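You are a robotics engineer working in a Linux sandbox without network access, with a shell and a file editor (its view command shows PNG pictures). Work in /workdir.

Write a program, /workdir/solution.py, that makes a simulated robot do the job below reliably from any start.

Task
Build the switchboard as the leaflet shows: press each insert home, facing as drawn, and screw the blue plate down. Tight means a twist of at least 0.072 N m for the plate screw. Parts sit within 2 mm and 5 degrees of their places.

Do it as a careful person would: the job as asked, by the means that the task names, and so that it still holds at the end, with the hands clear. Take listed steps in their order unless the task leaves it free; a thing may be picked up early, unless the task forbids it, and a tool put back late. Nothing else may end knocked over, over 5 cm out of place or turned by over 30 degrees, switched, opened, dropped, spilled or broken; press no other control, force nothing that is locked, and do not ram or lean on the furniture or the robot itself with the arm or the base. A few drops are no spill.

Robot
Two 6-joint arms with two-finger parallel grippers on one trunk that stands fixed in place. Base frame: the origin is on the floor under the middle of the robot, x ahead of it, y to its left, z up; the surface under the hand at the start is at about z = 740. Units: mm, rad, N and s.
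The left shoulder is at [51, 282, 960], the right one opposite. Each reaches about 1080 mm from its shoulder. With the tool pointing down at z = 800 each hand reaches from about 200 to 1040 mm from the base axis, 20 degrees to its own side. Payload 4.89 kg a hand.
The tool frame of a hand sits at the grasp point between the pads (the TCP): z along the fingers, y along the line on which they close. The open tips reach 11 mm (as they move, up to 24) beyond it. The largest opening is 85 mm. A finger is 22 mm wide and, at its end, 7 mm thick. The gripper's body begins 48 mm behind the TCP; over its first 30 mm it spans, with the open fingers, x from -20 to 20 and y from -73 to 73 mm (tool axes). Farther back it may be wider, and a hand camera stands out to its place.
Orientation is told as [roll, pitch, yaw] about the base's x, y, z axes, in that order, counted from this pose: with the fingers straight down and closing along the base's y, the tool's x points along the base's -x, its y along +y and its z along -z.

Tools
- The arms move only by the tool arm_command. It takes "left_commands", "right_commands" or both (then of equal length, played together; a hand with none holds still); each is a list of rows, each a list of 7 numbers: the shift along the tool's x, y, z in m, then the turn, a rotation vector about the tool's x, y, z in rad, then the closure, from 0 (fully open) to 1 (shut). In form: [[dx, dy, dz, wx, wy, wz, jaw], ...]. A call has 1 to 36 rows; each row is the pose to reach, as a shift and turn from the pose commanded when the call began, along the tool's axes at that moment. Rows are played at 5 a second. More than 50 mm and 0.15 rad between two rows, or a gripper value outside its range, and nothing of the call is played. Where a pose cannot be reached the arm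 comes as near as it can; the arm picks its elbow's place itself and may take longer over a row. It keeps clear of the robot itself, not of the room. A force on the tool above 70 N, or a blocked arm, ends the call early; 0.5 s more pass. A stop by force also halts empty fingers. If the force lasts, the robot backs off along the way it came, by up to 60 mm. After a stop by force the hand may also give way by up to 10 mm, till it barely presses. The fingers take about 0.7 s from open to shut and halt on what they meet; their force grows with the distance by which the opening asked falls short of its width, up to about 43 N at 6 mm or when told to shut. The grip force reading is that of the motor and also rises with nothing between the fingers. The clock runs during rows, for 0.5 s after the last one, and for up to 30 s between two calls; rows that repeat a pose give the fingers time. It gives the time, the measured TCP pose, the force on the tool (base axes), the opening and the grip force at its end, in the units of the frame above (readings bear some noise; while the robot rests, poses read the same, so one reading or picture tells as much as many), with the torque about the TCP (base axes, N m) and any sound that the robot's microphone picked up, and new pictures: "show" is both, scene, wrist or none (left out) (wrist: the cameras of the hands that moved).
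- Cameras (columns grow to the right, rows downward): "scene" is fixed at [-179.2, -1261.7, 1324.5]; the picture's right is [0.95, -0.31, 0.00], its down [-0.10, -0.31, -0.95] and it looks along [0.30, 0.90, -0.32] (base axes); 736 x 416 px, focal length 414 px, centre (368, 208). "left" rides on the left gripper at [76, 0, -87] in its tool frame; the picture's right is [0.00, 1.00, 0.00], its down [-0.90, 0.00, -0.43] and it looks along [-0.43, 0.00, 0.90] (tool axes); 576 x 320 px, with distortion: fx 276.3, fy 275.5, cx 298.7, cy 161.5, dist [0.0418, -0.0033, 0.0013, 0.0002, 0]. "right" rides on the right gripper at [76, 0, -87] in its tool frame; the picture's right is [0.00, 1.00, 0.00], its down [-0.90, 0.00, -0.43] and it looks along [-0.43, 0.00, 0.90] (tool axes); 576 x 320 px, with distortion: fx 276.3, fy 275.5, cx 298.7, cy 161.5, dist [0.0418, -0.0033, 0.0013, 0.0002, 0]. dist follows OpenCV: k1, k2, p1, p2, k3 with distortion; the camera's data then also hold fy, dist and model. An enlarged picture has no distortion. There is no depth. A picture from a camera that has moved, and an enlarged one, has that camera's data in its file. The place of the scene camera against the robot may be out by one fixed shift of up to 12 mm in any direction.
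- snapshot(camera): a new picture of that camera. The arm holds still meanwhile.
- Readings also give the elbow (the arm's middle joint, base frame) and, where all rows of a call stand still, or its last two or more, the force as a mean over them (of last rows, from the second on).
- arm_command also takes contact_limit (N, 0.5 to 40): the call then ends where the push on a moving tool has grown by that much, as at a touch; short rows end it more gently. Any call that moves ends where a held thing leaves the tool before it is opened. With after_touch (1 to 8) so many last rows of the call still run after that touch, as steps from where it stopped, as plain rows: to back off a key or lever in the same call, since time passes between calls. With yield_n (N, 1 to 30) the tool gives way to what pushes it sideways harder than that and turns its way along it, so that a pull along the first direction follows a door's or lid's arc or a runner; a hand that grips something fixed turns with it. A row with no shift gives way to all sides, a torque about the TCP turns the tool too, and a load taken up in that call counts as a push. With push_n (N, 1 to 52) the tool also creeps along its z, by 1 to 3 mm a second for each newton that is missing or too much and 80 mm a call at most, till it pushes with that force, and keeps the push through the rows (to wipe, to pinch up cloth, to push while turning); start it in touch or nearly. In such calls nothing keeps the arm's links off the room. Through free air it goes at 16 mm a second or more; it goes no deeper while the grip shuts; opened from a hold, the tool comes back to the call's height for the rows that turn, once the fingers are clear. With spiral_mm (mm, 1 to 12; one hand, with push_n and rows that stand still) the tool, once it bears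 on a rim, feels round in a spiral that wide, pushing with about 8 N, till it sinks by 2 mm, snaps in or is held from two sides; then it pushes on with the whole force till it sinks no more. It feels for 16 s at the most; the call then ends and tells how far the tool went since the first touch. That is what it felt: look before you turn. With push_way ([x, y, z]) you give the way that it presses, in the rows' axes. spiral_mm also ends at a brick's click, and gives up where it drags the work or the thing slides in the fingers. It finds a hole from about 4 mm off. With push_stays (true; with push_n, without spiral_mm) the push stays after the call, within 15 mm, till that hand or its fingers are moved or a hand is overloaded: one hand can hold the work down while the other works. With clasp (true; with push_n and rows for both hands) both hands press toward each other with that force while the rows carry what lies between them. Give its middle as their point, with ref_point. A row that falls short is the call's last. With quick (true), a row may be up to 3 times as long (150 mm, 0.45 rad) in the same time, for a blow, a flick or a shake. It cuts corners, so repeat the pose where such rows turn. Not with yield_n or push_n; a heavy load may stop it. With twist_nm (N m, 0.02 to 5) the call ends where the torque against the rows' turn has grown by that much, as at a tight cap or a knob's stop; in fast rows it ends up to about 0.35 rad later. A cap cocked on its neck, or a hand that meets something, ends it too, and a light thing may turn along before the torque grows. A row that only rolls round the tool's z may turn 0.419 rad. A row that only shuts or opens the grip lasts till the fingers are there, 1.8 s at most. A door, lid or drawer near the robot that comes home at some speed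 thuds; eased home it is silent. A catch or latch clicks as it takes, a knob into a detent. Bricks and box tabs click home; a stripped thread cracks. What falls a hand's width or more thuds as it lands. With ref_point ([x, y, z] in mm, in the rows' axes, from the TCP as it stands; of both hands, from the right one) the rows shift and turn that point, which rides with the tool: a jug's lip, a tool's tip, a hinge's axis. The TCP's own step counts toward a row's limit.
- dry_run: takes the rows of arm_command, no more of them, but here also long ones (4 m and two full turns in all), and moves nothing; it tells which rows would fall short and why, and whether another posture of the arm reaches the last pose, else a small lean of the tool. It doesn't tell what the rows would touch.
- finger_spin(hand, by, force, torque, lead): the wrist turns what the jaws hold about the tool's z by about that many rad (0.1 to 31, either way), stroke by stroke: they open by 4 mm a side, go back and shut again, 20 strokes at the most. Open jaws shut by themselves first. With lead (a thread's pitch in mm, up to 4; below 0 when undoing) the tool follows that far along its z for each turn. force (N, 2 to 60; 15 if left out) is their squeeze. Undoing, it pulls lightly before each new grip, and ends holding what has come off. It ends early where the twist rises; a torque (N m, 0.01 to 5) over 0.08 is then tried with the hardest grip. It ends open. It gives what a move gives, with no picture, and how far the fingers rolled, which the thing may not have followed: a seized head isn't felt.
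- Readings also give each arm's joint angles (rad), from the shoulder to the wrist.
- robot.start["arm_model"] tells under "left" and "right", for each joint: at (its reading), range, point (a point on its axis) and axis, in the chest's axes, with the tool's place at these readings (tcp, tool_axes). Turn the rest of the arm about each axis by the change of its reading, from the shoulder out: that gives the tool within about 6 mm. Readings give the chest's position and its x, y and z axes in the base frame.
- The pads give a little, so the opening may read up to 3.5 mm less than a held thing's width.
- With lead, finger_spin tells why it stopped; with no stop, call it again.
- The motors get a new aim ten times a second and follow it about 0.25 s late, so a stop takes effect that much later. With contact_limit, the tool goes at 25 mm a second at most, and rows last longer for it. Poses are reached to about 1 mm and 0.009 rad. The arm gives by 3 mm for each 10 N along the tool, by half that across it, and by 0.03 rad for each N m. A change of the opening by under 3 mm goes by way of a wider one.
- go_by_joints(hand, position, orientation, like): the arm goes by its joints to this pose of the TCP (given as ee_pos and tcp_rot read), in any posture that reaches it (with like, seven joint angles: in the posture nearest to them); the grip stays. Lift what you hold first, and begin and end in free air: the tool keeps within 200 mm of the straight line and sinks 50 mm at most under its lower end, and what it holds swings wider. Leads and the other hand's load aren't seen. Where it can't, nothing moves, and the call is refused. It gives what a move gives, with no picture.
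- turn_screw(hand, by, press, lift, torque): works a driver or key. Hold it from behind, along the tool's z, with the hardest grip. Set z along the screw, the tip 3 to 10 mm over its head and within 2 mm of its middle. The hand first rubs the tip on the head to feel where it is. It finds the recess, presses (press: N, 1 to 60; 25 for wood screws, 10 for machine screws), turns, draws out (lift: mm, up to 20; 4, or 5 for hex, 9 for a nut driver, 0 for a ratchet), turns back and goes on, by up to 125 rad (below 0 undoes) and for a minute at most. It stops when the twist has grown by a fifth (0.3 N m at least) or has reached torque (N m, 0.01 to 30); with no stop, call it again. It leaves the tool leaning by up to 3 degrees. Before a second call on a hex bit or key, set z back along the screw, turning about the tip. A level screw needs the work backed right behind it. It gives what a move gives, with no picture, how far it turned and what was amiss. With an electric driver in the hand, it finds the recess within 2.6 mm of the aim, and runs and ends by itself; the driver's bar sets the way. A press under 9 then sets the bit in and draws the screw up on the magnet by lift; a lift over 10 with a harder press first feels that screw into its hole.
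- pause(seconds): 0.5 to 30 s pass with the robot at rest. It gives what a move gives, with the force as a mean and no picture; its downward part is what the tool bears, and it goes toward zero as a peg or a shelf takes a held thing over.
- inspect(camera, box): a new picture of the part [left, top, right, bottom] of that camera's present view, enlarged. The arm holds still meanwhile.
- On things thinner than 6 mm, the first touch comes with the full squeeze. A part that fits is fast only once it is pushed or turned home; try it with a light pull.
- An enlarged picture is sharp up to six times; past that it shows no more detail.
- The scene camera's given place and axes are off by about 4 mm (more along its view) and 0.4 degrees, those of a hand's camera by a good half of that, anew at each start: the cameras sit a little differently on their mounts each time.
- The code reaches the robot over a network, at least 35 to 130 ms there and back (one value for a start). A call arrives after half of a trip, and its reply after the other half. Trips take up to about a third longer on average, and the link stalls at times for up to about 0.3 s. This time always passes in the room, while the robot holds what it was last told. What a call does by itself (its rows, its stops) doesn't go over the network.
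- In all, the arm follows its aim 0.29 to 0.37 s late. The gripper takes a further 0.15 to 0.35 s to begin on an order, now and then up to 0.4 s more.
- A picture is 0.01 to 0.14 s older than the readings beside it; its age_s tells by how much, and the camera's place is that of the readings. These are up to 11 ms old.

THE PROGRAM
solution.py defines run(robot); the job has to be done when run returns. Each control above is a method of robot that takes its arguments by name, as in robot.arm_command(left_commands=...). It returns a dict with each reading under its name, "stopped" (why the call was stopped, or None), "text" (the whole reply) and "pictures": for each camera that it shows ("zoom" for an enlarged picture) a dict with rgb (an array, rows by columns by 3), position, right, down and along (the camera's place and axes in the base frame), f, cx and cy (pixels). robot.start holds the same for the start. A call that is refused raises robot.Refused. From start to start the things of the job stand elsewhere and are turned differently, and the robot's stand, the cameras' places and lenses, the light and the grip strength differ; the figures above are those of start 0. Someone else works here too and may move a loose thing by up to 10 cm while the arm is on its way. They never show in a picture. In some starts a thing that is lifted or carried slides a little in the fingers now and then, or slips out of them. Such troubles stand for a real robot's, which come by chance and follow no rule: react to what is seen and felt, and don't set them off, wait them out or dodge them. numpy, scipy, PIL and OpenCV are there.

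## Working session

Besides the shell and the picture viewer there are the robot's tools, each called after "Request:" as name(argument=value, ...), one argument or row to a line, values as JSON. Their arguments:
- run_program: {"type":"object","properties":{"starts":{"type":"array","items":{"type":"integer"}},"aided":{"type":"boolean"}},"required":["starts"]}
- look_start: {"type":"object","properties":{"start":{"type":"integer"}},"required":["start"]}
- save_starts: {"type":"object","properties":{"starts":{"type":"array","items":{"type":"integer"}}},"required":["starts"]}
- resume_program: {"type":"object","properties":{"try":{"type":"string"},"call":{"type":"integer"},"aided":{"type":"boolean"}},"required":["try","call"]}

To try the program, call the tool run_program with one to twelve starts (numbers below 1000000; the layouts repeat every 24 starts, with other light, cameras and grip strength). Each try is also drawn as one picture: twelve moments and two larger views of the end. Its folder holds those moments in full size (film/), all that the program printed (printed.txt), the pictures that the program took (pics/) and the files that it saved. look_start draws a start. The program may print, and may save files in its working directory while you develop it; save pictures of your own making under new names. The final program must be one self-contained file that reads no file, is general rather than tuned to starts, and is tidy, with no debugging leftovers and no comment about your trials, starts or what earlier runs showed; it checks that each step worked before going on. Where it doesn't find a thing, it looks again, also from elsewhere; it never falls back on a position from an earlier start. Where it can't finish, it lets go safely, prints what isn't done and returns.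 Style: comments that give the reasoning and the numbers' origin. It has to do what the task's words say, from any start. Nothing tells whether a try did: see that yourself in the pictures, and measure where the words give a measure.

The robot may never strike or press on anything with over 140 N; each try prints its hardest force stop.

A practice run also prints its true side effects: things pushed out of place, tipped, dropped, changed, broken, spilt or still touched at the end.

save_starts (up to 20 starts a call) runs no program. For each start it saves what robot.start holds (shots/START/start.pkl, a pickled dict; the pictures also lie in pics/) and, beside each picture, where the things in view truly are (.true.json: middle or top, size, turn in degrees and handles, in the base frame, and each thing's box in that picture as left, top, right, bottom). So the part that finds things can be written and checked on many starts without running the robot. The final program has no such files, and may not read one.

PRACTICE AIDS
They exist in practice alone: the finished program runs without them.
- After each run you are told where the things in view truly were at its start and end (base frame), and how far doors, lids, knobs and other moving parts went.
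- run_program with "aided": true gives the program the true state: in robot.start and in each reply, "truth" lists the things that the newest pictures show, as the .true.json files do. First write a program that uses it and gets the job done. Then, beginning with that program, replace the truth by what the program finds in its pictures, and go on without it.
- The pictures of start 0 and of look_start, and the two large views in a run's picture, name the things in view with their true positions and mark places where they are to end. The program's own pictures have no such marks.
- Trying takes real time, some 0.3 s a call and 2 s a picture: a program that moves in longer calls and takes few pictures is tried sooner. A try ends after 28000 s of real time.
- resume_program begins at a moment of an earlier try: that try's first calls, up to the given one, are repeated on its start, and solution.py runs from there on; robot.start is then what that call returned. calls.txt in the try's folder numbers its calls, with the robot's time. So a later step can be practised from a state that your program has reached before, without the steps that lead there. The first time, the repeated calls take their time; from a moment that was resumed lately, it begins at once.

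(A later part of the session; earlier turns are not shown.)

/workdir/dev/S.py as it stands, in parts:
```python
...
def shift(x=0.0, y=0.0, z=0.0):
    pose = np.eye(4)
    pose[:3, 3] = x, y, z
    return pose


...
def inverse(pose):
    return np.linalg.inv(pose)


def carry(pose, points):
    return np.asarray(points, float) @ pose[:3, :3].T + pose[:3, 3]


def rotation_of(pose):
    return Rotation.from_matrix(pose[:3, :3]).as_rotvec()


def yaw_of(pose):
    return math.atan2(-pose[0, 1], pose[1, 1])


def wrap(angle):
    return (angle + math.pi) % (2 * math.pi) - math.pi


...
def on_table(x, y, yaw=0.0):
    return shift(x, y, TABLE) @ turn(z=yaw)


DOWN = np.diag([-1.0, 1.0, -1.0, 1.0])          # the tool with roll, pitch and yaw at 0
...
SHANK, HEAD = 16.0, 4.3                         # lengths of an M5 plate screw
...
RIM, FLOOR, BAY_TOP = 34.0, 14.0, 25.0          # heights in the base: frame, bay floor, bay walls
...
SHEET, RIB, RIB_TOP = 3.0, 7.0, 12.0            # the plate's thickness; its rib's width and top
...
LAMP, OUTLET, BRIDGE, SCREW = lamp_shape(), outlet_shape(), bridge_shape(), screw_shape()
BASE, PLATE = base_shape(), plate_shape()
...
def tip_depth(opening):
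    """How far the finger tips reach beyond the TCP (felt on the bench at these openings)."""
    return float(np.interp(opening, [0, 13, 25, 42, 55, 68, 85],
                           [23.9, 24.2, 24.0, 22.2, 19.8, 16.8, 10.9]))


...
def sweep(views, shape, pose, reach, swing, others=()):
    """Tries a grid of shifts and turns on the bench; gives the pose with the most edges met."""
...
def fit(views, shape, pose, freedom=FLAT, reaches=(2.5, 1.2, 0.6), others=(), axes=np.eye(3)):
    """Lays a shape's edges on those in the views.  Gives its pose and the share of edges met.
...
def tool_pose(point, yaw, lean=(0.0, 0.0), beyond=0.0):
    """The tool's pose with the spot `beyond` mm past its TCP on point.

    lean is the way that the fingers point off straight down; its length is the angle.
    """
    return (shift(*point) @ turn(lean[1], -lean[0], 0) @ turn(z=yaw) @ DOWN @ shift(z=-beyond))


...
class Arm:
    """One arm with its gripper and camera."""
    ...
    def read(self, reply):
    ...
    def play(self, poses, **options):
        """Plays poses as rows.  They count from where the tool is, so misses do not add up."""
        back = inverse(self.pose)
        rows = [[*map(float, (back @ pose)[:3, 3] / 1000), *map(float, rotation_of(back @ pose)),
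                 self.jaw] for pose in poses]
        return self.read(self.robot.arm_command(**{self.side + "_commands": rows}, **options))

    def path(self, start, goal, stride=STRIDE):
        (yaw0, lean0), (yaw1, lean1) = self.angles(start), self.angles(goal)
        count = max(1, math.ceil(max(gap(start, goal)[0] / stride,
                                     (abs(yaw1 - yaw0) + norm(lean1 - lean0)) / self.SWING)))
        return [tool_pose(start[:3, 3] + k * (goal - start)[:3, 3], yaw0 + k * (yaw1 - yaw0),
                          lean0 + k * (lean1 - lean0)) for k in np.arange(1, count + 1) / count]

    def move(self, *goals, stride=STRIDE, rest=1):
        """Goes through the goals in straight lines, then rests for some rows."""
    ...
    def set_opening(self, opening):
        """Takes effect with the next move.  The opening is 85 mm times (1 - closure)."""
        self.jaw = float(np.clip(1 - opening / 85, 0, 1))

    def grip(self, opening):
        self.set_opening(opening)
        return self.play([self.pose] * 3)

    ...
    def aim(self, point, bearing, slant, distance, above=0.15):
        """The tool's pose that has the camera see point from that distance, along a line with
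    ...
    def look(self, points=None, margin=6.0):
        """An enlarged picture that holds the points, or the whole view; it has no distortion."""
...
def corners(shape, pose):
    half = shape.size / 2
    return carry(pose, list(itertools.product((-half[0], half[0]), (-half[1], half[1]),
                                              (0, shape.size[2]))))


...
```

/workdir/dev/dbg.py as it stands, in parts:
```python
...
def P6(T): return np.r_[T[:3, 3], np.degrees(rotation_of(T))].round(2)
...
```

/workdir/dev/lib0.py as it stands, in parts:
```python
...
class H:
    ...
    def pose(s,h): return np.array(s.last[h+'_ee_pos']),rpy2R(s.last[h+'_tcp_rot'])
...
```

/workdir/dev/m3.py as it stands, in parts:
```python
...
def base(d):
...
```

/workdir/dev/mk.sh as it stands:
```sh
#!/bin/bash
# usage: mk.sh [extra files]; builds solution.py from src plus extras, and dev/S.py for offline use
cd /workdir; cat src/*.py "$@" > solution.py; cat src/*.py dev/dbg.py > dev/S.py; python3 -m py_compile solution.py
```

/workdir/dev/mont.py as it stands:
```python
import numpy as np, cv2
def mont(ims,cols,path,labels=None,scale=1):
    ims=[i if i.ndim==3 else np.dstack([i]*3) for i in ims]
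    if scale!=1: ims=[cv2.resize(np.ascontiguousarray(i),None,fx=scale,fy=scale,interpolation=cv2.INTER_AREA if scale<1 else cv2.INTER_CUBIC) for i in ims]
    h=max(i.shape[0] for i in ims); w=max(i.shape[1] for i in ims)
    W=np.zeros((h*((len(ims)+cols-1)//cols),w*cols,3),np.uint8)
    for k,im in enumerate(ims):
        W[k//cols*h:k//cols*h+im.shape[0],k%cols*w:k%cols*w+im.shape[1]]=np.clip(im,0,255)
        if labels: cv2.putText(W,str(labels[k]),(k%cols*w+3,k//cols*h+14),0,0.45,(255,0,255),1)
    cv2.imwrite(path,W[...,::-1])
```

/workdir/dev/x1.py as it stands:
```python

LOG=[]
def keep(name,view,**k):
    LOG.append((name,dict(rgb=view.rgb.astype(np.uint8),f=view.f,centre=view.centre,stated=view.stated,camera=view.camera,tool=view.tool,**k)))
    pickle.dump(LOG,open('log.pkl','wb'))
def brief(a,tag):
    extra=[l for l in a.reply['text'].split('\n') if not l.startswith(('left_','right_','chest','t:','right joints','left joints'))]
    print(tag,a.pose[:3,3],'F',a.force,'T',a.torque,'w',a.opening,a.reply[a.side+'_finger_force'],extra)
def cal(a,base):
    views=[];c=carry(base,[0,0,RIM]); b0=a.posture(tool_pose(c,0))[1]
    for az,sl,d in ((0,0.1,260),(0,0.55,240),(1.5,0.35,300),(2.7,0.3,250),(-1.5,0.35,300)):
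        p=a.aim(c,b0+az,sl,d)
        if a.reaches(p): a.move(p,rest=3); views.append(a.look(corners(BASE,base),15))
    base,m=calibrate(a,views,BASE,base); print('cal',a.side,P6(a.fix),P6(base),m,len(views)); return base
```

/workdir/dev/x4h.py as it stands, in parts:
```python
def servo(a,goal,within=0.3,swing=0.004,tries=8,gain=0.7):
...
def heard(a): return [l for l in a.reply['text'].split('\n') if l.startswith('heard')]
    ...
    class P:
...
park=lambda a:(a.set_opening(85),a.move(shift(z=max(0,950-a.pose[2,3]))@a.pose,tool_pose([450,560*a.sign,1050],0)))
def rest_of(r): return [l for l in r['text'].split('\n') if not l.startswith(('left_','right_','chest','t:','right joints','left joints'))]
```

View /workdir/v/a.png

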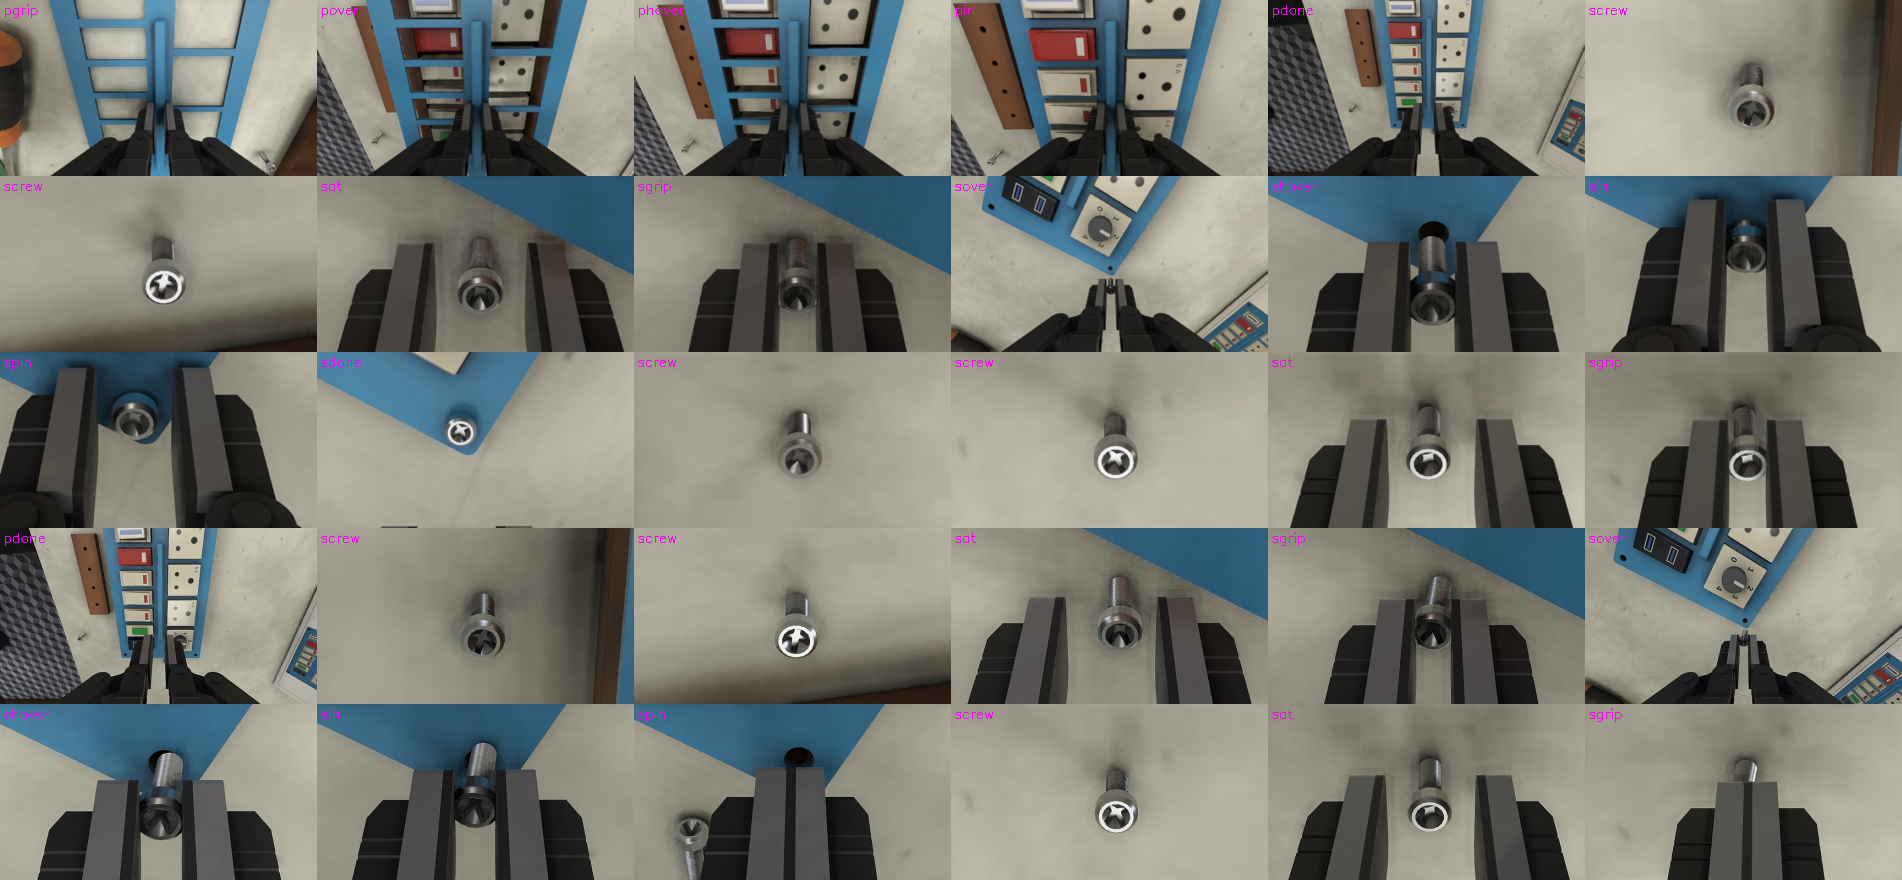

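```bash
cd /workdir && cat > dev/x7.py <<'EOF'
def rows(a,items,**o):
    back=inverse(a.pose)
    R=[[*map(float,(back@p)[:3,3]/1000),*map(float,rotation_of(back@p)),float(j)] for p,j in items]
    a.jaw=items[-1][1]
    return a.read(a.robot.arm_command(**{a.side+'_commands':R},**o))
def run0(robot):
    L,R=Arm(robot,'left'),Arm(robot,'right'); a=R
    park(L); base=cal(R,on_table(592,-133,math.radians(-91))); others=[]
    plate=on_table(543,-389,math.radians(1)); views=[]
    for bearing,slant in (0,0.1),(1.2,0.3):
        a.move(a.aim(plate[:3,3],bearing,slant,250),rest=3); views.append(a.look(corners(PLATE,plate),10))
    plate=sweep(views,PLATE,plate,4,0.03); plate,m=fit(views,PLATE,plate,(30,30,1,1e-4,1e-4,1)); print('plate',P6(plate),m)
    g=tool_pose(carry(plate,[0,0,RIB_TOP-6.5]),yaw_of(plate),beyond=tip_depth(RIB)); a.set_opening(14)
    a.move(shift(z=30)@g); a.move(g,stride=6,rest=2); print(a.force); servo(a,g,0.5,0.006,5); a.grip(0); print('grip',a.opening,a.force,a.torque)
    v=a.look(); q,m=fit([v],PLATE,plate,(2,2,0.5,1e-4,1e-4,0.03),(1.5,0.8,0.4)); held=inverse(v.tool)@q
    a.move(shift(z=60)@a.pose,stride=15); goal=base@shift(z=RIM)@inverse(held)
    a.move(shift(z=30)@goal,stride=25); a.move(shift(z=3)@goal,stride=8,rest=2); servo(a,shift(z=3)@goal,0.25,0.003,10)
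    a.play([a.pose]*10,push_n=4); print('  down',a.pose[:3,3]-goal[:3,3]); a.grip(12); a.move(shift(z=80)@a.pose)
    seatp=base@shift(z=RIM)
    for (x,y),hole in (((598,-277),(114,66)),((435,-219),(114,-66)),((512,82),(-114,-66))):
      try:
        p=on_table(x,y); views=[]; a.set_opening(40)
        for yaw in 0,1.4:
            a.move(shift(z=max(0,860-a.pose[2,3]))@a.pose,tool_pose([x,y,830],yaw),rest=3); views.append(a.look(corners(SCREW,p),10)); keep('screw',views[-1],opening=a.opening)
        p=sweep(views,SCREW,p,4,0); p,m=fit(views,SCREW,p,(30,30,1,1e-4,1e-4,1e-4)); print('screw',P6(p),m); p[2,3]=base[2,3]
        yaw=yaw_of(base)+math.atan2(9.7*hole[1]/66,13.7*hole[0]/114); yaw=wrap(2*yaw)/2
        g=tool_pose(carry(p,[0,0,SHANK-2.5]),yaw,beyond=tip_depth(9)); a.set_opening(18)
        a.move(shift(z=40)@g,shift(z=12)@g); a.move(g,stride=4,rest=2); servo(a,g,0.5,0.05,5); keep('sat',a.look(corners(SCREW,p),8),opening=a.opening,pose=p); a.grip(0); print('grip',a.opening,a.force)
        v=a.look(corners(SCREW,p),8); q,m=fit([v],SCREW,p,(2,2,0.3,1e-4,1e-4,1e-4),(1.5,0.8,0.4)); held=inverse(v.tool)@q; print('held',P6(held@DOWN)[:3],m); keep('sgrip',v,pose=q,opening=a.opening)
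        a.move(shift(z=60)@a.pose,stride=20)
        tip=carry(base,[*hole,RIM+SHEET]); goal=shift(*(tip-(a.pose@held)[:3,3]))@a.pose
        a.move(shift(z=22)@goal,stride=25,rest=3); v=a.look(); keep('sover',v,opening=a.opening)
        seatp,m=fit([v],PLATE,seatp,(3,3,0.3,1e-4,1e-4,0.03),others=others+[(BASE,base)]); print('plate in base',P6(inverse(base)@seatp),m)
        tip=carry(seatp,[*hole,SHEET]); goal=shift(*(tip-(a.pose@held)[:3,3]))@a.pose
        a.move(shift(z=2.5)@goal,stride=6,rest=2); servo(a,shift(z=2.5)@goal,0.3,0.05,10); keep('shover',a.look([tip,tip+[0,0,22]],10),opening=a.opening,pose=seatp,held=held)
        for i in range(2):
            a.play([a.pose]*8,push_n=4,yield_n=1); print('  down',a.pose[:3,3]-goal[:3,3],a.force,heard(a))
        keep('sin',a.look([tip,tip+[0,0,22]],10),opening=a.opening)
        if a.pose[2,3]-goal[2,3]>-6:
            print('not in'); a.move(shift(z=40)@a.pose,tool_pose([x,y,830],yaw),g); a.grip(20); continue
        O=1-13/85; a.grip(13); print('  open',a.opening,a.pose[2,3]-goal[2,3],a.force)
        a.play([a.pose]*8,push_n=4); z0=a.pose[2,3]; print('  tips on plate',z0-tip_depth(13)-tip[2],a.force)
        xy=a.pose[:2,3].copy(); P=lambda phi,dz=0:tool_pose([*xy,z0+0.7+dz],yaw-phi)
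        a.move(P(0)); a.move(P(-0.6),rest=2)
        for i in range(16):
            it=[]
            for k in range(3): it+=[(P(-0.6),1)]+[(P(f),1) for f in(-0.2,0.2,0.6)]+[(P(0.6),1),(P(0.6),O)]+[(P(f),O) for f in(0.2,-0.2,-0.6,-0.6)]
            t0=a.reply['t']; rows(a,it,twist_nm=0.06); print('  strokes',round(a.reply['t']-t0),a.pose[:3,3]-P(0)[:3,3],round(wrap(yaw-yaw_of(a.pose)),2),a.opening,a.force,a.torque,rest_of(a.reply))
            if i%3==0 or a.reply['stopped']: keep('spin',a.look([tip,tip+[0,0,10]],10),opening=a.opening)
            if a.reply['stopped']: break
        phi=wrap(yaw-yaw_of(a.pose)); a.grip(13); a.move(P(-0.6)); a.grip(0); print('regrip',a.opening,a.force)
        for f in np.arange(-0.5,0.7,0.1):
            a.play([P(f)]*2); print('   ',round(f,2),a.opening,a.force,a.torque[2],heard(a),end='')
        print(); a.grip(13); a.move(shift(z=60)@a.pose,rest=3); keep('sdone',a.look([tip,tip+[0,0,22]],20),opening=a.opening)
      except Trouble as e: print(e)
    park(a)
def run(robot):
    import io,contextlib,traceback
    with open('out.txt','w') as f, contextlib.redirect_stdout(f):
        try: run0(robot)
        except Exception: traceback.print_exc(file=f)
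EOF
dev/mk.sh dev/dbg.py dev/x1.py dev/x4h.py dev/x7.py
```

```text
(no output)
```

Request:
run_program(
  starts=[49],
  aided=true,
)

```text
start 49: the program ran to its end; ended at 185 s after 113 calls; force stops 0; side effects: none; picture: runs/014_start49/film.png
truly, at the start (base frame, mm): wooden switchboard base middle [592.0, -133.0, 757.0], turned -91.0 degrees; blue face plate middle [543.0, -389.0, 746.0], turned 1.0 degrees; three pin socket middle [682.0, 158.0, 755.0], turned -177.0 degrees; three pin socket middle [609.0, 305.0, 755.0], turned -45.0 degrees; three pin socket middle [722.0, -217.0, 755.0], turned 103.0 degrees; iron regulator middle [799.0, 10.0, 759.0], turned -22.0 degrees; fuse base middle [664.0, 26.0, 755.0], turned -78.0 degrees; red main switch middle [550.0, 158.0, 757.0], turned 6.0 degrees; cream switch middle [909.0, 206.0, 757.0], turned -12.0 degrees; cream switch middle [841.0, 208.0, 757.0], turned 100.0 degrees; cream switch middle [575.0, 221.0, 757.0], turned -94.0 degrees; green pilot lamp middle [695.0, 230.0, 756.0], turned 152.0 degrees; black charging outlet middle [605.0, 93.0, 755.0], turned -114.0 degrees; white fuse bridge middle [855.0, 160.0, 752.0], turned 150.0 degrees; plate screw middle [598.0, -277.0, 750.0], turned -112.0 degrees; plate screw middle [512.0, 82.0, 750.0], turned -143.0 degrees
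truly, at the end (base frame, mm): wooden switchboard base middle [593.0, -133.0, 757.0], turned -91.0 degrees; blue face plate middle [595.0, -131.0, 780.0], turned -90.0 degrees; three pin socket middle [682.0, 158.0, 755.0], turned -177.0 degrees; three pin socket middle [609.0, 305.0, 755.0], turned -45.0 degrees; three pin socket middle [722.0, -217.0, 755.0], turned 103.0 degrees; iron regulator middle [799.0, 10.0, 759.0], turned -22.0 degrees; fuse base middle [664.0, 26.0, 755.0], turned -78.0 degrees; red main switch middle [550.0, 158.0, 757.0], turned 6.0 degrees; cream switch middle [909.0, 206.0, 757.0], turned -12.0 degrees; cream switch middle [841.0, 208.0, 757.0], turned 100.0 degrees; cream switch middle [575.0, 221.0, 757.0], turned -94.0 degrees; green pilot lamp middle [695.0, 230.0, 756.0], turned 152.0 degrees; black charging outlet middle [605.0, 93.0, 755.0], turned -114.0 degrees; white fuse bridge middle [855.0, 160.0, 752.0], turned 150.0 degrees; plate screw middle [599.0, -277.0, 750.0], turned -112.0 degrees; plate screw middle [503.0, 73.0, 743.0], turned -70.0 degrees
```

```bash
cd /workdir && cat $(ls -d runs/*/ | tail -1)out.txt | cut -c1-700
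```

```text
cal right [-0.29 -0.23 -4.35 -0.33  0.28 -0.16] [ 592.   -132.01  741.07   -0.      0.    -90.34] 0.9712716518800169 5
plate [ 542.26 -388.5   741.      0.      0.      1.52] 0.9511568123393316
[-0.4  0.5  0.6]
  servo (0.52, 1) grip 8.2 [0.  0.  0.1] [-0.01 -0.06  0.01]
  servo (0.27, -4)   down [ 0.85 -1.08  0.23]
screw [ 598.06 -276.06  738.38   -0.     -0.     -0.  ] 0.6386554621848739
  servo (0.17, -1) grip 9.1 [-0.2 -0.4  0.3]
held [ 0.05  0.57 37.11] 0.5166666666666667
plate in base [ 1.24 -0.52 33.82 -0.    0.    0.15] 0.8255813953488372
  servo (0.19, 0)   down [ 0.02 -0.07 -2.5 ] [-0.1 -0.2  6.1] []
  down [ 0.22  0.03 -2.5 ] [0.3 0.8 3.6] []
not in
screw [ 434.26 -218.09  740.47    0.      0.      0.  ] 0.9256198347107438
  servo (0.48, 3) grip 9.3 [ 0.9  0.4 -0.4]
held [ 1.21 -0.19 37.43] 0.7419354838709677
plate in base [ 1.16  2.22 33.84 -0.    0.    0.63] 0.20430107526881722
  servo (0.23, 0)   down [ 0.18 -0.22  0.25] [ 0.8 -1.7  4.1] []
  down [ 0.38 -0.02  0.25] [-1.2 -0.3  5.4] []
not in
screw [511.28  82.56 739.43  -0.    -0.    -0.  ] 0.85
  servo (0.49, -1) grip 8.9 [-0.1 -0.6  0.5]
held [ 0.27  0.02 38.21] 0.6140350877192983
plate in base [-0.21  2.85 33.85 -0.    0.   -0.04] 0.28421052631578947
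  servo (0.12, 0)   down [ 0.12 -0.22  0.06] [-0.7 -0.4  4.7] []
  down [0.12 0.18 0.06] [-0.4  0.2  4.4] []
not in
```

```bash
cd /workdir && python3 - <<'EOF'
s=open('dev/x7.py').read()
a=s.index("    plate=on_table(543"); b=s.index("    for (x,y),hole")
s=s[:a]+s[b:]
a=s.index("        seatp,m=fit"); b=s.index("        keep('sin'")
s=s[:a]+"""        base,m=fit([v],BASE,base,(3,3,0.3,1e-4,1e-4,0.03)); print('base',P6(base),m)
        tip=carry(base,[*hole,RIM]); goal=shift(*(tip-(a.pose@held)[:3,3]))@a.pose
        a.move(shift(z=2.5)@goal,stride=6,rest=2); keep('shover',a.look([tip,tip+[0,0,22]],10),opening=a.opening,pose=base,held=held)
        for off in (2.0,1.5,1.0,0.5,0):
            h=shift(z=2)@goal@(shift(x=off) if hole[1]>0 else shift(y=off)); a.move(h,stride=3); servo(a,h,0.25,0.05,10)
            for i in range(2):
                a.play([a.pose]*8,push_n=3,yield_n=1); print('  down',off,(inverse(goal)@a.pose)[:3,3],a.force,heard(a))
            if a.pose[2,3]-goal[2,3]<-4: break
"""+s[b:]
s=s.replace(">-6:",">-4:")
open('dev/x8.py','w').write(s)
EOF
dev/mk.sh dev/dbg.py dev/x1.py dev/x4h.py dev/x8.py
```

```text
(no output)
```

Request:
run_program(
  starts=[49],
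  aided=true,
)

```text
start 49: the program ran to its end; ended at 449 s after 241 calls; force stops 0; side effects: none; picture: runs/015_start49/film.png
truly, at the start (base frame, mm): wooden switchboard base middle [592.0, -133.0, 757.0], turned -91.0 degrees; blue face plate middle [543.0, -389.0, 746.0], turned 1.0 degrees; three pin socket middle [682.0, 158.0, 755.0], turned -177.0 degrees; three pin socket middle [609.0, 305.0, 755.0], turned -45.0 degrees; three pin socket middle [722.0, -217.0, 755.0], turned 103.0 degrees; iron regulator middle [799.0, 10.0, 759.0], turned -22.0 degrees; fuse base middle [664.0, 26.0, 755.0], turned -78.0 degrees; red main switch middle [550.0, 158.0, 757.0], turned 6.0 degrees; cream switch middle [909.0, 206.0, 757.0], turned -12.0 degrees; cream switch middle [841.0, 208.0, 757.0], turned 100.0 degrees; cream switch middle [575.0, 221.0, 757.0], turned -94.0 degrees; green pilot lamp middle [695.0, 230.0, 756.0], turned 152.0 degrees; black charging outlet middle [605.0, 93.0, 755.0], turned -114.0 degrees; white fuse bridge middle [855.0, 160.0, 752.0], turned 150.0 degrees; plate screw middle [598.0, -277.0, 750.0], turned -112.0 degrees; plate screw middle [512.0, 82.0, 750.0], turned -143.0 degrees
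truly, at the end (base frame, mm): wooden switchboard base middle [592.0, -131.0, 757.0], turned -91.0 degrees; blue face plate middle [543.0, -389.0, 746.0], turned 1.0 degrees; three pin socket middle [682.0, 158.0, 755.0], turned -177.0 degrees; three pin socket middle [609.0, 305.0, 755.0], turned -45.0 degrees; three pin socket middle [722.0, -217.0, 755.0], turned 103.0 degrees; iron regulator middle [799.0, 10.0, 759.0], turned -22.0 degrees; fuse base middle [664.0, 26.0, 755.0], turned -78.0 degrees; red main switch middle [550.0, 158.0, 757.0], turned 6.0 degrees; cream switch middle [909.0, 206.0, 757.0], turned -12.0 degrees; cream switch middle [841.0, 208.0, 757.0], turned 100.0 degrees; cream switch middle [575.0, 221.0, 757.0], turned -94.0 degrees; green pilot lamp middle [695.0, 230.0, 756.0], turned 152.0 degrees; black charging outlet middle [605.0, 93.0, 755.0], turned -114.0 degrees; white fuse bridge middle [855.0, 160.0, 752.0], turned 150.0 degrees; plate screw middle [656.0, -246.0, 771.0], turned -92.0 degrees; plate screw middle [508.0, 82.0, 750.0], turned -142.0 degrees
```

```bash
cd /workdir && cat $(ls -d runs/*/ | tail -1)out.txt | cut -c1-600
```

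```text
cal right [ 0.3   0.   -4.14 -0.26  0.12  0.11] [ 591.95 -132.12  740.94    0.      0.01  -90.65] 0.9725390790029573 5
screw [ 597.77 -276.28  740.78   -0.     -0.      0.  ] 0.7711864406779662
  servo (0.36, 1) grip 9.5 [0.  0.1 0.1]
held [-0.05  0.88 37.51] 0.5409836065573771
base [ 592.11 -131.98  740.96    0.      0.01  -90.63] 0.9880239520958084
  servo (0.09, 0)   down 2.0 [2.08 0.2  0.05] [-0.3  0.2  2.7] []
  down 2.0 [2.03 0.28 0.05] [-0.5 -0.2  3.9] []
  servo (0.13, 0)   down 1.5 [ 1.53 -0.06  0.15] [ 0.4 -0.4  2.7] []
  down 1.5 [1.56 0.08 0.15] [-1.8 -0.9  4.7] []
  servo (0.18, 0)   down 1.0 [0.98 0.04 0.05] [-0.3 -0.2  1.3] []
  down 1.0 [0.92 0.12 0.05] [-0.6 -0.1  2.7] []
  servo (0.17, 0)   down 0.5 [-0.06  0.07  8.04] [-1.3 -0.8 -1.3] []
  down 0.5 [-0.06  0.07  8.14] [-0.8 -0.9  2.9] []
  open 12.6 -9.344350647531542 [-0.7  0.  -0.3]
  tips on plate -0.931775112474952 [-0.5 -0.7  4.9]
  strokes 10 [0.4 0.7 0.5] -0.59 12.6 [-0.9  0.7  0.2] [0.02 0.   0.02] []
  strokes 10 [ 0.4 -0.9 -0.8] -0.6 12.3 [ 0.7  0.3 -0.1] [0.06 0.   0.03] []
  strokes 10 [-0.1  0.6  0.3] -0.61 12.5 [-0.3  0.9 -0.4] [-0.03  0.    0.04] []
  strokes 9 [-0.6  0.5 -0.1] -0.6 12.5 [-0.4  0.2 -0.5] [ 0.    0.   -0.01] []
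  strokes 10 [ 1.1 -0.7  0.2] -0.6 12.5 [ 0.4 -0.2  0. ] [ 0.02  0.   -0.01] []
  strokes 10 [-0.5  0.  -0.1] -0.6 12.5 [ 0.3 -0.2 -0.6] [-0.01  0.04  0.03] []
  strokes 10 [ 0.   0.3 -0.2] -0.6 12.5 [0.3 0.6 0. ] [-0.01  0.01 -0.02] []
  strokes 10 [-0.1  0.9 -0.3] -0.6 12.5 [-0.1  0.1 -1. ] [ 0.   -0.01  0.01] []
  strokes 10 [ 0.1 -1.   0.5] -0.6 12.5 [ 0.1 -0.5  0.9] [-0.01  0.   -0.02] []
  strokes 9 [ 0.2  0.1 -0.1] -0.6 12.5 [-0.5 -0.1 -0.8] [ 0.    0.   -0.01] []
  strokes 10 [-0.4 -0.7  0.3] -0.61 13.2 [0.2 0.8 0.8] [-0.01  0.01  0.03] []
  strokes 2 [ 0.   0.2 -0.7] 0.52 8.7 [-0.8 -0.2  0.2] [-0.03 -0.11 -0.08] ['stopped in row 5 (right hand): the torque grew by the amount asked; the commanded pose is now the measured one']
regrip 8.8 [-0.8 -1.6  0. ]
    -0.5 8.8 [-0.8  0.9 -0.4] 0.07 []    -0.4 8.8 [ 0.2  0.4 -1.4] 0.05 []    -0.3 8.8 [ 0.2  0.3 -0.7] 0.03 []    -0.2 8.8 [ 0.1  0.5 -0.9] -0.02 []    -0.1 8.8 [0.4 0.  0.4] 0.0 []    -0.0 8.8 [-0.6 -0.2 -0.2] 0.09 []    0.1 8.8 [ 0.1 -1.9  0.5] 0.02 []    0.2 8.8 [0.4 1.4 0.1] 0.02 []    0.3 8.8 [-1.   0.4 -0.3] 0.06 []    0.4 8.8 [-0.8  0.9 -0.4] 0.0 []    0.5 8.8 [-0.5 -0.7 -0.2] 0.03 []    0.6 8.8 [-0.2 -1.1 -0.3] 0.07 []
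screw [ 434.32 -218.15  740.71   -0.     -0.      0.  ] 0.8991596638655462
  servo (0.44, -2) grip 9.3 [0.  0.  0.3]
held [ 1.08  0.04 37.72] 0.5932203389830508
base [ 591.63 -130.7   740.87    0.      0.01  -90.89] 0.9418604651162791
  servo (0.69, 0)   down 2.0 [-0.58  1.74 -0.13] [-0.5  0.5  2.9] []
  down 2.0 [-0.58  1.74 -0.13] [-0.7  0.4  3. ] []
  servo (0.59, 0)   down 1.5 [-0.47  1.04 -0.33] [0.2 0.3 2.7] []
  down 1.5 [-0.47  1.04 -0.33] [0.1 0.5 2.2] []
  servo (0.34, 0)   down 1.0 [ 0.62  1.36 -0.43] [-0.6 -0.2  3.2] []
  down 1.0 [ 0.56  1.28 -0.43] [-0.3 -0.3  2.8] []
  servo (0.84, 0)   down 0.5 [-0.23  0.87 -0.33] [ 0.  -0.2  2.6] []
  down 0.5 [-0.37  0.85 -0.33] [-1.  -0.8  2.8] []
  servo (0.31, 0)   down 0 [ 0.02  0.69 -0.43] [-0.6  0.1  3.8] []
  down 0 [-0.04  0.61 -0.43] [-0.3 -0.9  2.3] []
not in
screw [511.18  82.13 740.68   0.    -0.     0.  ] 0.8728813559322034
  servo (0.47, 2) grip 9.1 [-0.2  0.1 -0.3]
held [ 1.15  1.11 37.51] 0.7857142857142857
base [ 591.53 -131.1   740.78    0.      0.01  -91.02] 0.9080459770114943
  servo (0.16, 0)   down 2.0 [-0.25  2.43  0.23] [0.5 0.7 2.2] []
  down 2.0 [-0.66  2.15  0.23] [ 0.3 -0.7  2.5] []
  servo (0.22, 0)   down 1.5 [ 0.09  1.94 -0.07] [ 0.3 -0.9  2.6] []
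  down 1.5 [ 0.12  2.08 -0.07] [-0.1  0.5  1.4] []
  servo (1.02, 0)   down 1.0 [-0.54  1.26  0.03] [0.1 0.4 2.9] []
  down 1.0 [-0.59  1.35  0.03] [-1.2 -0.9  2.1] []
  servo (0.22, 0)   down 0.5 [-0.4   0.88  0.03] [-0.5 -0.5  2.2] []
  down 0.5 [-0.31  0.93  0.03] [-0.6 -0.3  2.6] []
  servo (0.06, 0)   down 0 [0.14 0.27 0.03] [ 0.1 -0.1  2. ] []
  down 0 [0.11 0.5  0.03] [-0.7 -0.6  2.9] []
not in
```

```bash
cd /workdir && python3 -c "
import pickle,sys
sys.path.insert(0,'dev')
from mont import mont
L=pickle.load(open('runs/015_start49/log.pkl','rb'))
L=[l for l in L if l[0] not in('screw','sover')]
mont([l[1]['rgb'] for l in L],4,'v/a.png',labels=[l[0] for l in L],scale=0.75)
"
```

```text
(no output)
```

View /workdir/v/a.png

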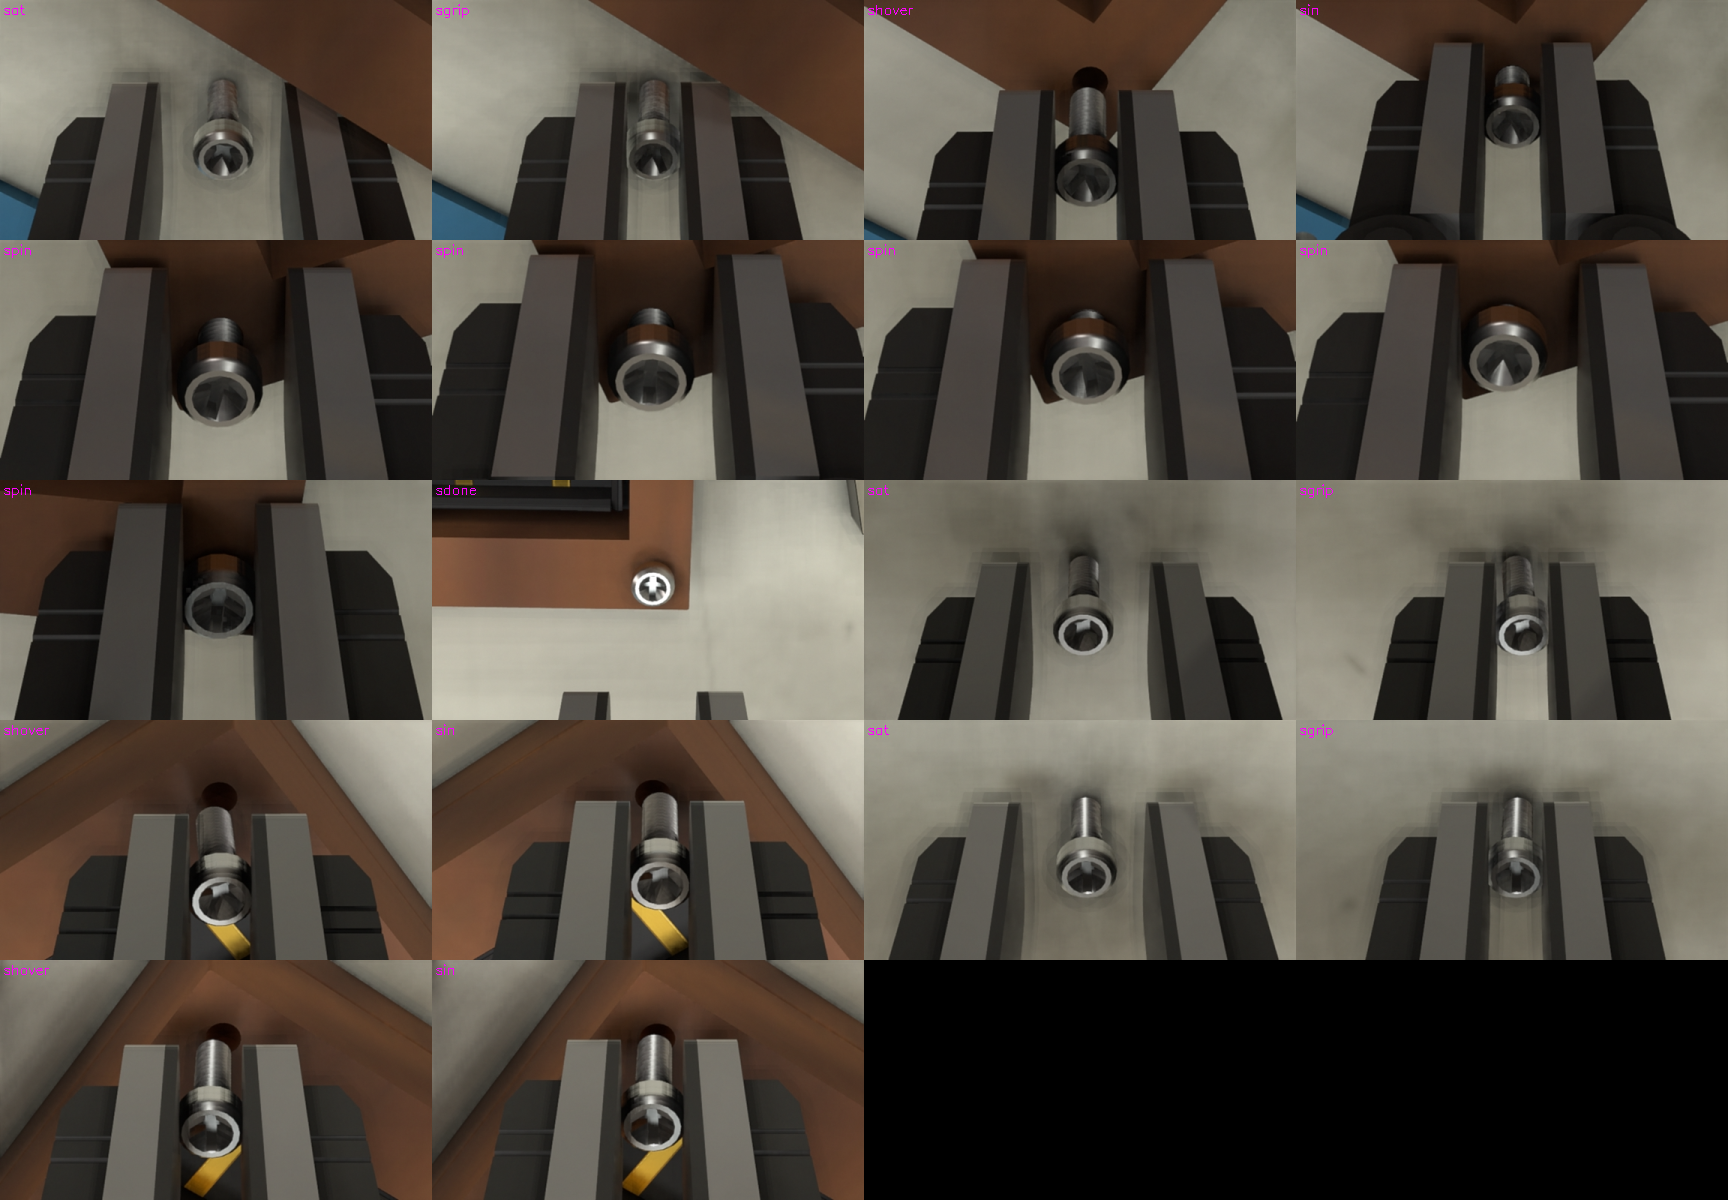

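```bash
cd /workdir && python3 - <<'EOF'
s=open('dev/x8.py').read()
a=s.index("        for off in"); b=s.index("        keep('sin'")
s=s[:a]+"""        for off in (1.3,0):
            h=shift(z=2)@goal@(shift(x=off) if hole[1]>0 else shift(y=off)); a.move(h,stride=3); servo(a,h,0.25,0.05,10)
            a.play([a.pose]*6,push_n=2); print('  touch',(inverse(goal)@a.pose)[:3,3],a.force); keep('touch',a.look([tip,tip+[0,0,22]],10),opening=a.opening,pose=base,held=held)
            t0=a.reply['t']; a.play([a.pose]*6,push_n=4,spiral_mm=3); print('  spiral',round(a.reply['t']-t0),off,(inverse(goal)@a.pose)[:3,3],a.force,rest_of(a.reply))
            if a.pose[2,3]-goal[2,3]<-4: break
"""+s[b:]
a=s.index("        phi=wrap(yaw"); b=s.index("        print(); a.grip(13)")
s=s[:a]+"""        for tw in (0.08,0.1,0.12,0.15,0.18,0.22,0.3):
            a.grip(13); a.move(P(-0.6)); a.grip(0)
            rows(a,[(P(f),1) for f in np.arange(-0.5,0.61,0.1)],twist_nm=tw); print('   ',tw,round(wrap(yaw-yaw_of(a.pose)),2),a.pose[2,3]-z0,a.opening,a.reply['right_finger_force'],a.force,a.torque[2],heard(a),bool(a.reply['stopped']))
            keep('tw%s'%tw,a.look([tip,tip+[0,0,10]],4),opening=a.opening)
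"""+s[b:]
s=s.replace("print('  strokes'","a.reply['stopped'] and print('  strokes',i").replace("if i%3==0 or a.reply['stopped']: keep","if a.reply['stopped']: keep")
open('dev/x8.py','w').write(s)
EOF
dev/mk.sh dev/dbg.py dev/x1.py dev/x4h.py dev/x8.py
```

```text
(no output)
```

Request:
run_program(
  starts=[49],
  aided=true,
)

```text
start 49: the program ran to its end; ended at 598 s after 247 calls; force stops 0; side effects: none; picture: runs/016_start49/film.png
truly, at the start (base frame, mm): wooden switchboard base middle [592.0, -133.0, 757.0], turned -91.0 degrees; blue face plate middle [543.0, -389.0, 746.0], turned 1.0 degrees; three pin socket middle [682.0, 158.0, 755.0], turned -177.0 degrees; three pin socket middle [609.0, 305.0, 755.0], turned -45.0 degrees; three pin socket middle [722.0, -217.0, 755.0], turned 103.0 degrees; iron regulator middle [799.0, 10.0, 759.0], turned -22.0 degrees; fuse base middle [664.0, 26.0, 755.0], turned -78.0 degrees; red main switch middle [550.0, 158.0, 757.0], turned 6.0 degrees; cream switch middle [909.0, 206.0, 757.0], turned -12.0 degrees; cream switch middle [841.0, 208.0, 757.0], turned 100.0 degrees; cream switch middle [575.0, 221.0, 757.0], turned -94.0 degrees; green pilot lamp middle [695.0, 230.0, 756.0], turned 152.0 degrees; black charging outlet middle [605.0, 93.0, 755.0], turned -114.0 degrees; white fuse bridge middle [855.0, 160.0, 752.0], turned 150.0 degrees; plate screw middle [598.0, -277.0, 750.0], turned -112.0 degrees; plate screw middle [512.0, 82.0, 750.0], turned -143.0 degrees
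truly, at the end (base frame, mm): wooden switchboard base middle [590.0, -134.0, 757.0], turned -90.0 degrees; blue face plate middle [543.0, -389.0, 746.0], turned 1.0 degrees; three pin socket middle [682.0, 158.0, 755.0], turned -177.0 degrees; three pin socket middle [609.0, 305.0, 755.0], turned -45.0 degrees; three pin socket middle [722.0, -217.0, 755.0], turned 103.0 degrees; iron regulator middle [799.0, 10.0, 759.0], turned -22.0 degrees; fuse base middle [664.0, 26.0, 755.0], turned -78.0 degrees; red main switch middle [550.0, 158.0, 757.0], turned 6.0 degrees; cream switch middle [909.0, 206.0, 757.0], turned -12.0 degrees; cream switch middle [841.0, 208.0, 757.0], turned 100.0 degrees; cream switch middle [575.0, 221.0, 757.0], turned -94.0 degrees; green pilot lamp middle [695.0, 230.0, 756.0], turned 152.0 degrees; black charging outlet middle [605.0, 93.0, 755.0], turned -114.0 degrees; white fuse bridge middle [855.0, 160.0, 752.0], turned 150.0 degrees; plate screw middle [655.0, -249.0, 773.0], turned -25.0 degrees; plate screw middle [525.0, -20.0, 774.0], turned -93.0 degrees
```

```bash
cd /workdir && cat $(ls -d runs/*/ | tail -1)out.txt | cut -c1-400
```

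```text
cal right [-0.19 -0.19 -4.28 -0.32  0.27 -0.16] [ 592.02 -132.02  741.03   -0.      0.    -90.34] 0.9721166032953105 5
screw [ 598.23 -276.12  738.08   -0.     -0.     -0.  ] 0.7033898305084746
  servo (0.42, 2) grip 8.9 [0.9 0.3 0.1]
held [-0.14  0.27 36.94] 0.6
base [ 591.37 -132.52  740.93    0.      0.    -90.33] 0.9880239520958084
  servo (0.21, 0)   touch [ 1.59  0.3  -0.05] [ 0.4 -0.2  2.6]
  spiral 5 1.3 [0.9  1.15 8.86] [-0.2 -0.4  0.1] ['the right tool went since the first touch: [1.1, -0.1, -8.8]', 'stopped in row 6 (right hand): it sank and bears again, or is held from two sides; the commanded pose is now the measured one']
  open 12.7 -8.857976344070039 [ 0.2  0.8 -0.1]
  tips on plate -0.9220238923167017 [-1.3  0.3  5. ]
  strokes 4 2 [-0.1 -0.2 -0.1] 0.59 12.9 [-0.1  0.   0.5] [0.02 0.03 0.03] ['stopped in row 6 (right hand): the torque grew by the amount asked; the commanded pose is now the measured one']
    0.08 0.59 0.599999999999909 9.0 31.5 [0.5 0.5 3. ] 0.03 [] False
    0.1 0.6 1.599999999999909 8.8 31.1 [ 0.6 -0.5  3.1] -0.03 [] False
    0.12 0.6 0.7999999999999545 8.9 32.7 [0.2 0.2 1.2] 0.01 [] False
    0.15 0.59 0.7999999999999545 8.9 32.5 [-0.8 -0.7  0.3] 0.0 [] False
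    0.18 0.6 0.09999999999990905 8.7 31.8 [-1.1 -0.4 -0.8] 0.0 [] False
    0.22 0.6 1.0 8.6 31.8 [ 0.6 -0.6 -0.1] 0.02 [] False
    0.3 0.6 0.8999999999999773 8.7 32.0 [-1.3 -3.7  2.7] 0.01 [] False

screw [ 434.49 -218.03  740.47    0.      0.      0.  ] 0.9416666666666667
  servo (0.3, -1) grip 9.2 [ 0.2  0.1 -0.2]
held [ 1.59  0.15 37.34] 0.6031746031746031
base [ 591.14 -133.23  740.88    0.      0.    -90.29] 0.5393258426966292
  servo (0.77, 1)   touch [0.17 1.7  0.23] [-0.4 -0.3  3.1]
  spiral 5 1.3 [-0.56  2.72  8.53] [ 0.5 -0.6  0.8] ['the right tool went since the first touch: [-0.3, 1.4, -8.3]', 'stopped in row 6 (right hand): it sank and bears again, or is held from two sides; the commanded pose is now the measured one']
  open 12.9 -8.426046403822397 [ 0.5  0.  -0.7]
  tips on plate -0.9810645071308954 [-1.7 -0.5  5.6]
  strokes 14 2 [-0.5 -0.1 -0.7] 0.59 12.8 [-0.3  0.5  0.5] [ 0.    0.   -0.02] ['stopped in row 6 (right hand): the torque grew by the amount asked; the commanded pose is now the measured one']
    0.08 -0.52 0.39999999999997726 8.9 31.4 [-0.2  0.   0.4] -0.04 [] True
    0.1 0.6 0.0 8.9 31.8 [ 0.   0.1 -1. ] 0.13 [] False
    0.12 0.6 1.1000000000000227 8.8 31.5 [0.5 0.3 0.5] 0.03 [] False
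    0.15 -0.45 -0.10000000000002274 8.8 31.9 [-0.4 -1.4  1.8] -0.13 [] True
    0.18 0.6 1.1000000000000227 8.7 31.6 [ 1.4 -0.4 -0.3] -0.02 [] False
    0.22 0.6 0.0 8.7 31.7 [-1.1 -0.6  3.6] 0.13 [] False
    0.3 0.59 0.10000000000002274 8.8 32.2 [-2.4  1.4  0.2] 0.15 [] False

screw [511.3   82.11 740.47  -0.    -0.    -0.  ] 0.8739495798319328
  servo (0.11, -2) grip 9.0 [ 0.5 -0.2 -0.9]
held [ 1.21  1.02 37.47] 0.4915254237288136
base [ 593.12 -131.17  740.83    0.      0.    -90.67] 0.9382716049382716
  servo (0.45, 0)   touch [0.8  0.96 2.72] [-0.2  0.3  0.5]
  spiral 18 1.3 [-0.11 -3.14  9.  ] [2.1 0.5 1.5] ['the right tool went since the first touch: [-2.3, -3.1, -0.8]']
  open 12.8 -10.313467054346347 [0.1 0.3 0.1]
  tips on plate -0.6410803723009622 [-2.1 -0.6  5.4]
  strokes 1 1 [ 0.6 -0.1 -0.1] -0.59 8.7 [-1.3 -0.6 -0.3] [ 0.01 -0.02  0.03] ['stopped in row 3 (right hand): the torque grew by the amount asked; the commanded pose is now the measured one']
    0.08 0.6 1.1000000000000227 8.9 32.2 [ 0.5 -0.4 -0.7] -0.02 [] False
    0.1 0.6 0.39999999999997726 9.0 31.9 [-0.6 -1.  -0.4] 0.02 [] False
    0.12 0.6 1.5 8.7 32.0 [ 0.3 -0.1 -0.4] 0.01 [] False
    0.15 0.6 0.6000000000000227 8.7 31.6 [ 0.  -0.8 -0.4] 0.04 [] False
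    0.18 0.6 0.7000000000000455 8.8 32.4 [-0.9  0.2 -1. ] 0.02 [] False
    0.22 0.6 0.7000000000000455 8.6 31.9 [0.4 0.9 0.1] 0.03 [] False
    0.3 0.6 0.3000000000000682 8.7 32.1 [-0.9  0.8 -1.8] 0.01 [] False
```

```bash
cd /workdir && python3 -c "
import pickle,sys
sys.path.insert(0,'dev')
from mont import mont
L=pickle.load(open('runs/016_start49/log.pkl','rb'))
L=[l for l in L if l[0].startswith(('tw','spin','touch','sin'))]
L=L[:3]+L[10:23]
mont([l[1]['rgb'][:,130:450] for l in L],6,'v/a.png',labels=[l[0] for l in L],scale=0.9)
"
```

```text
(no output)
```

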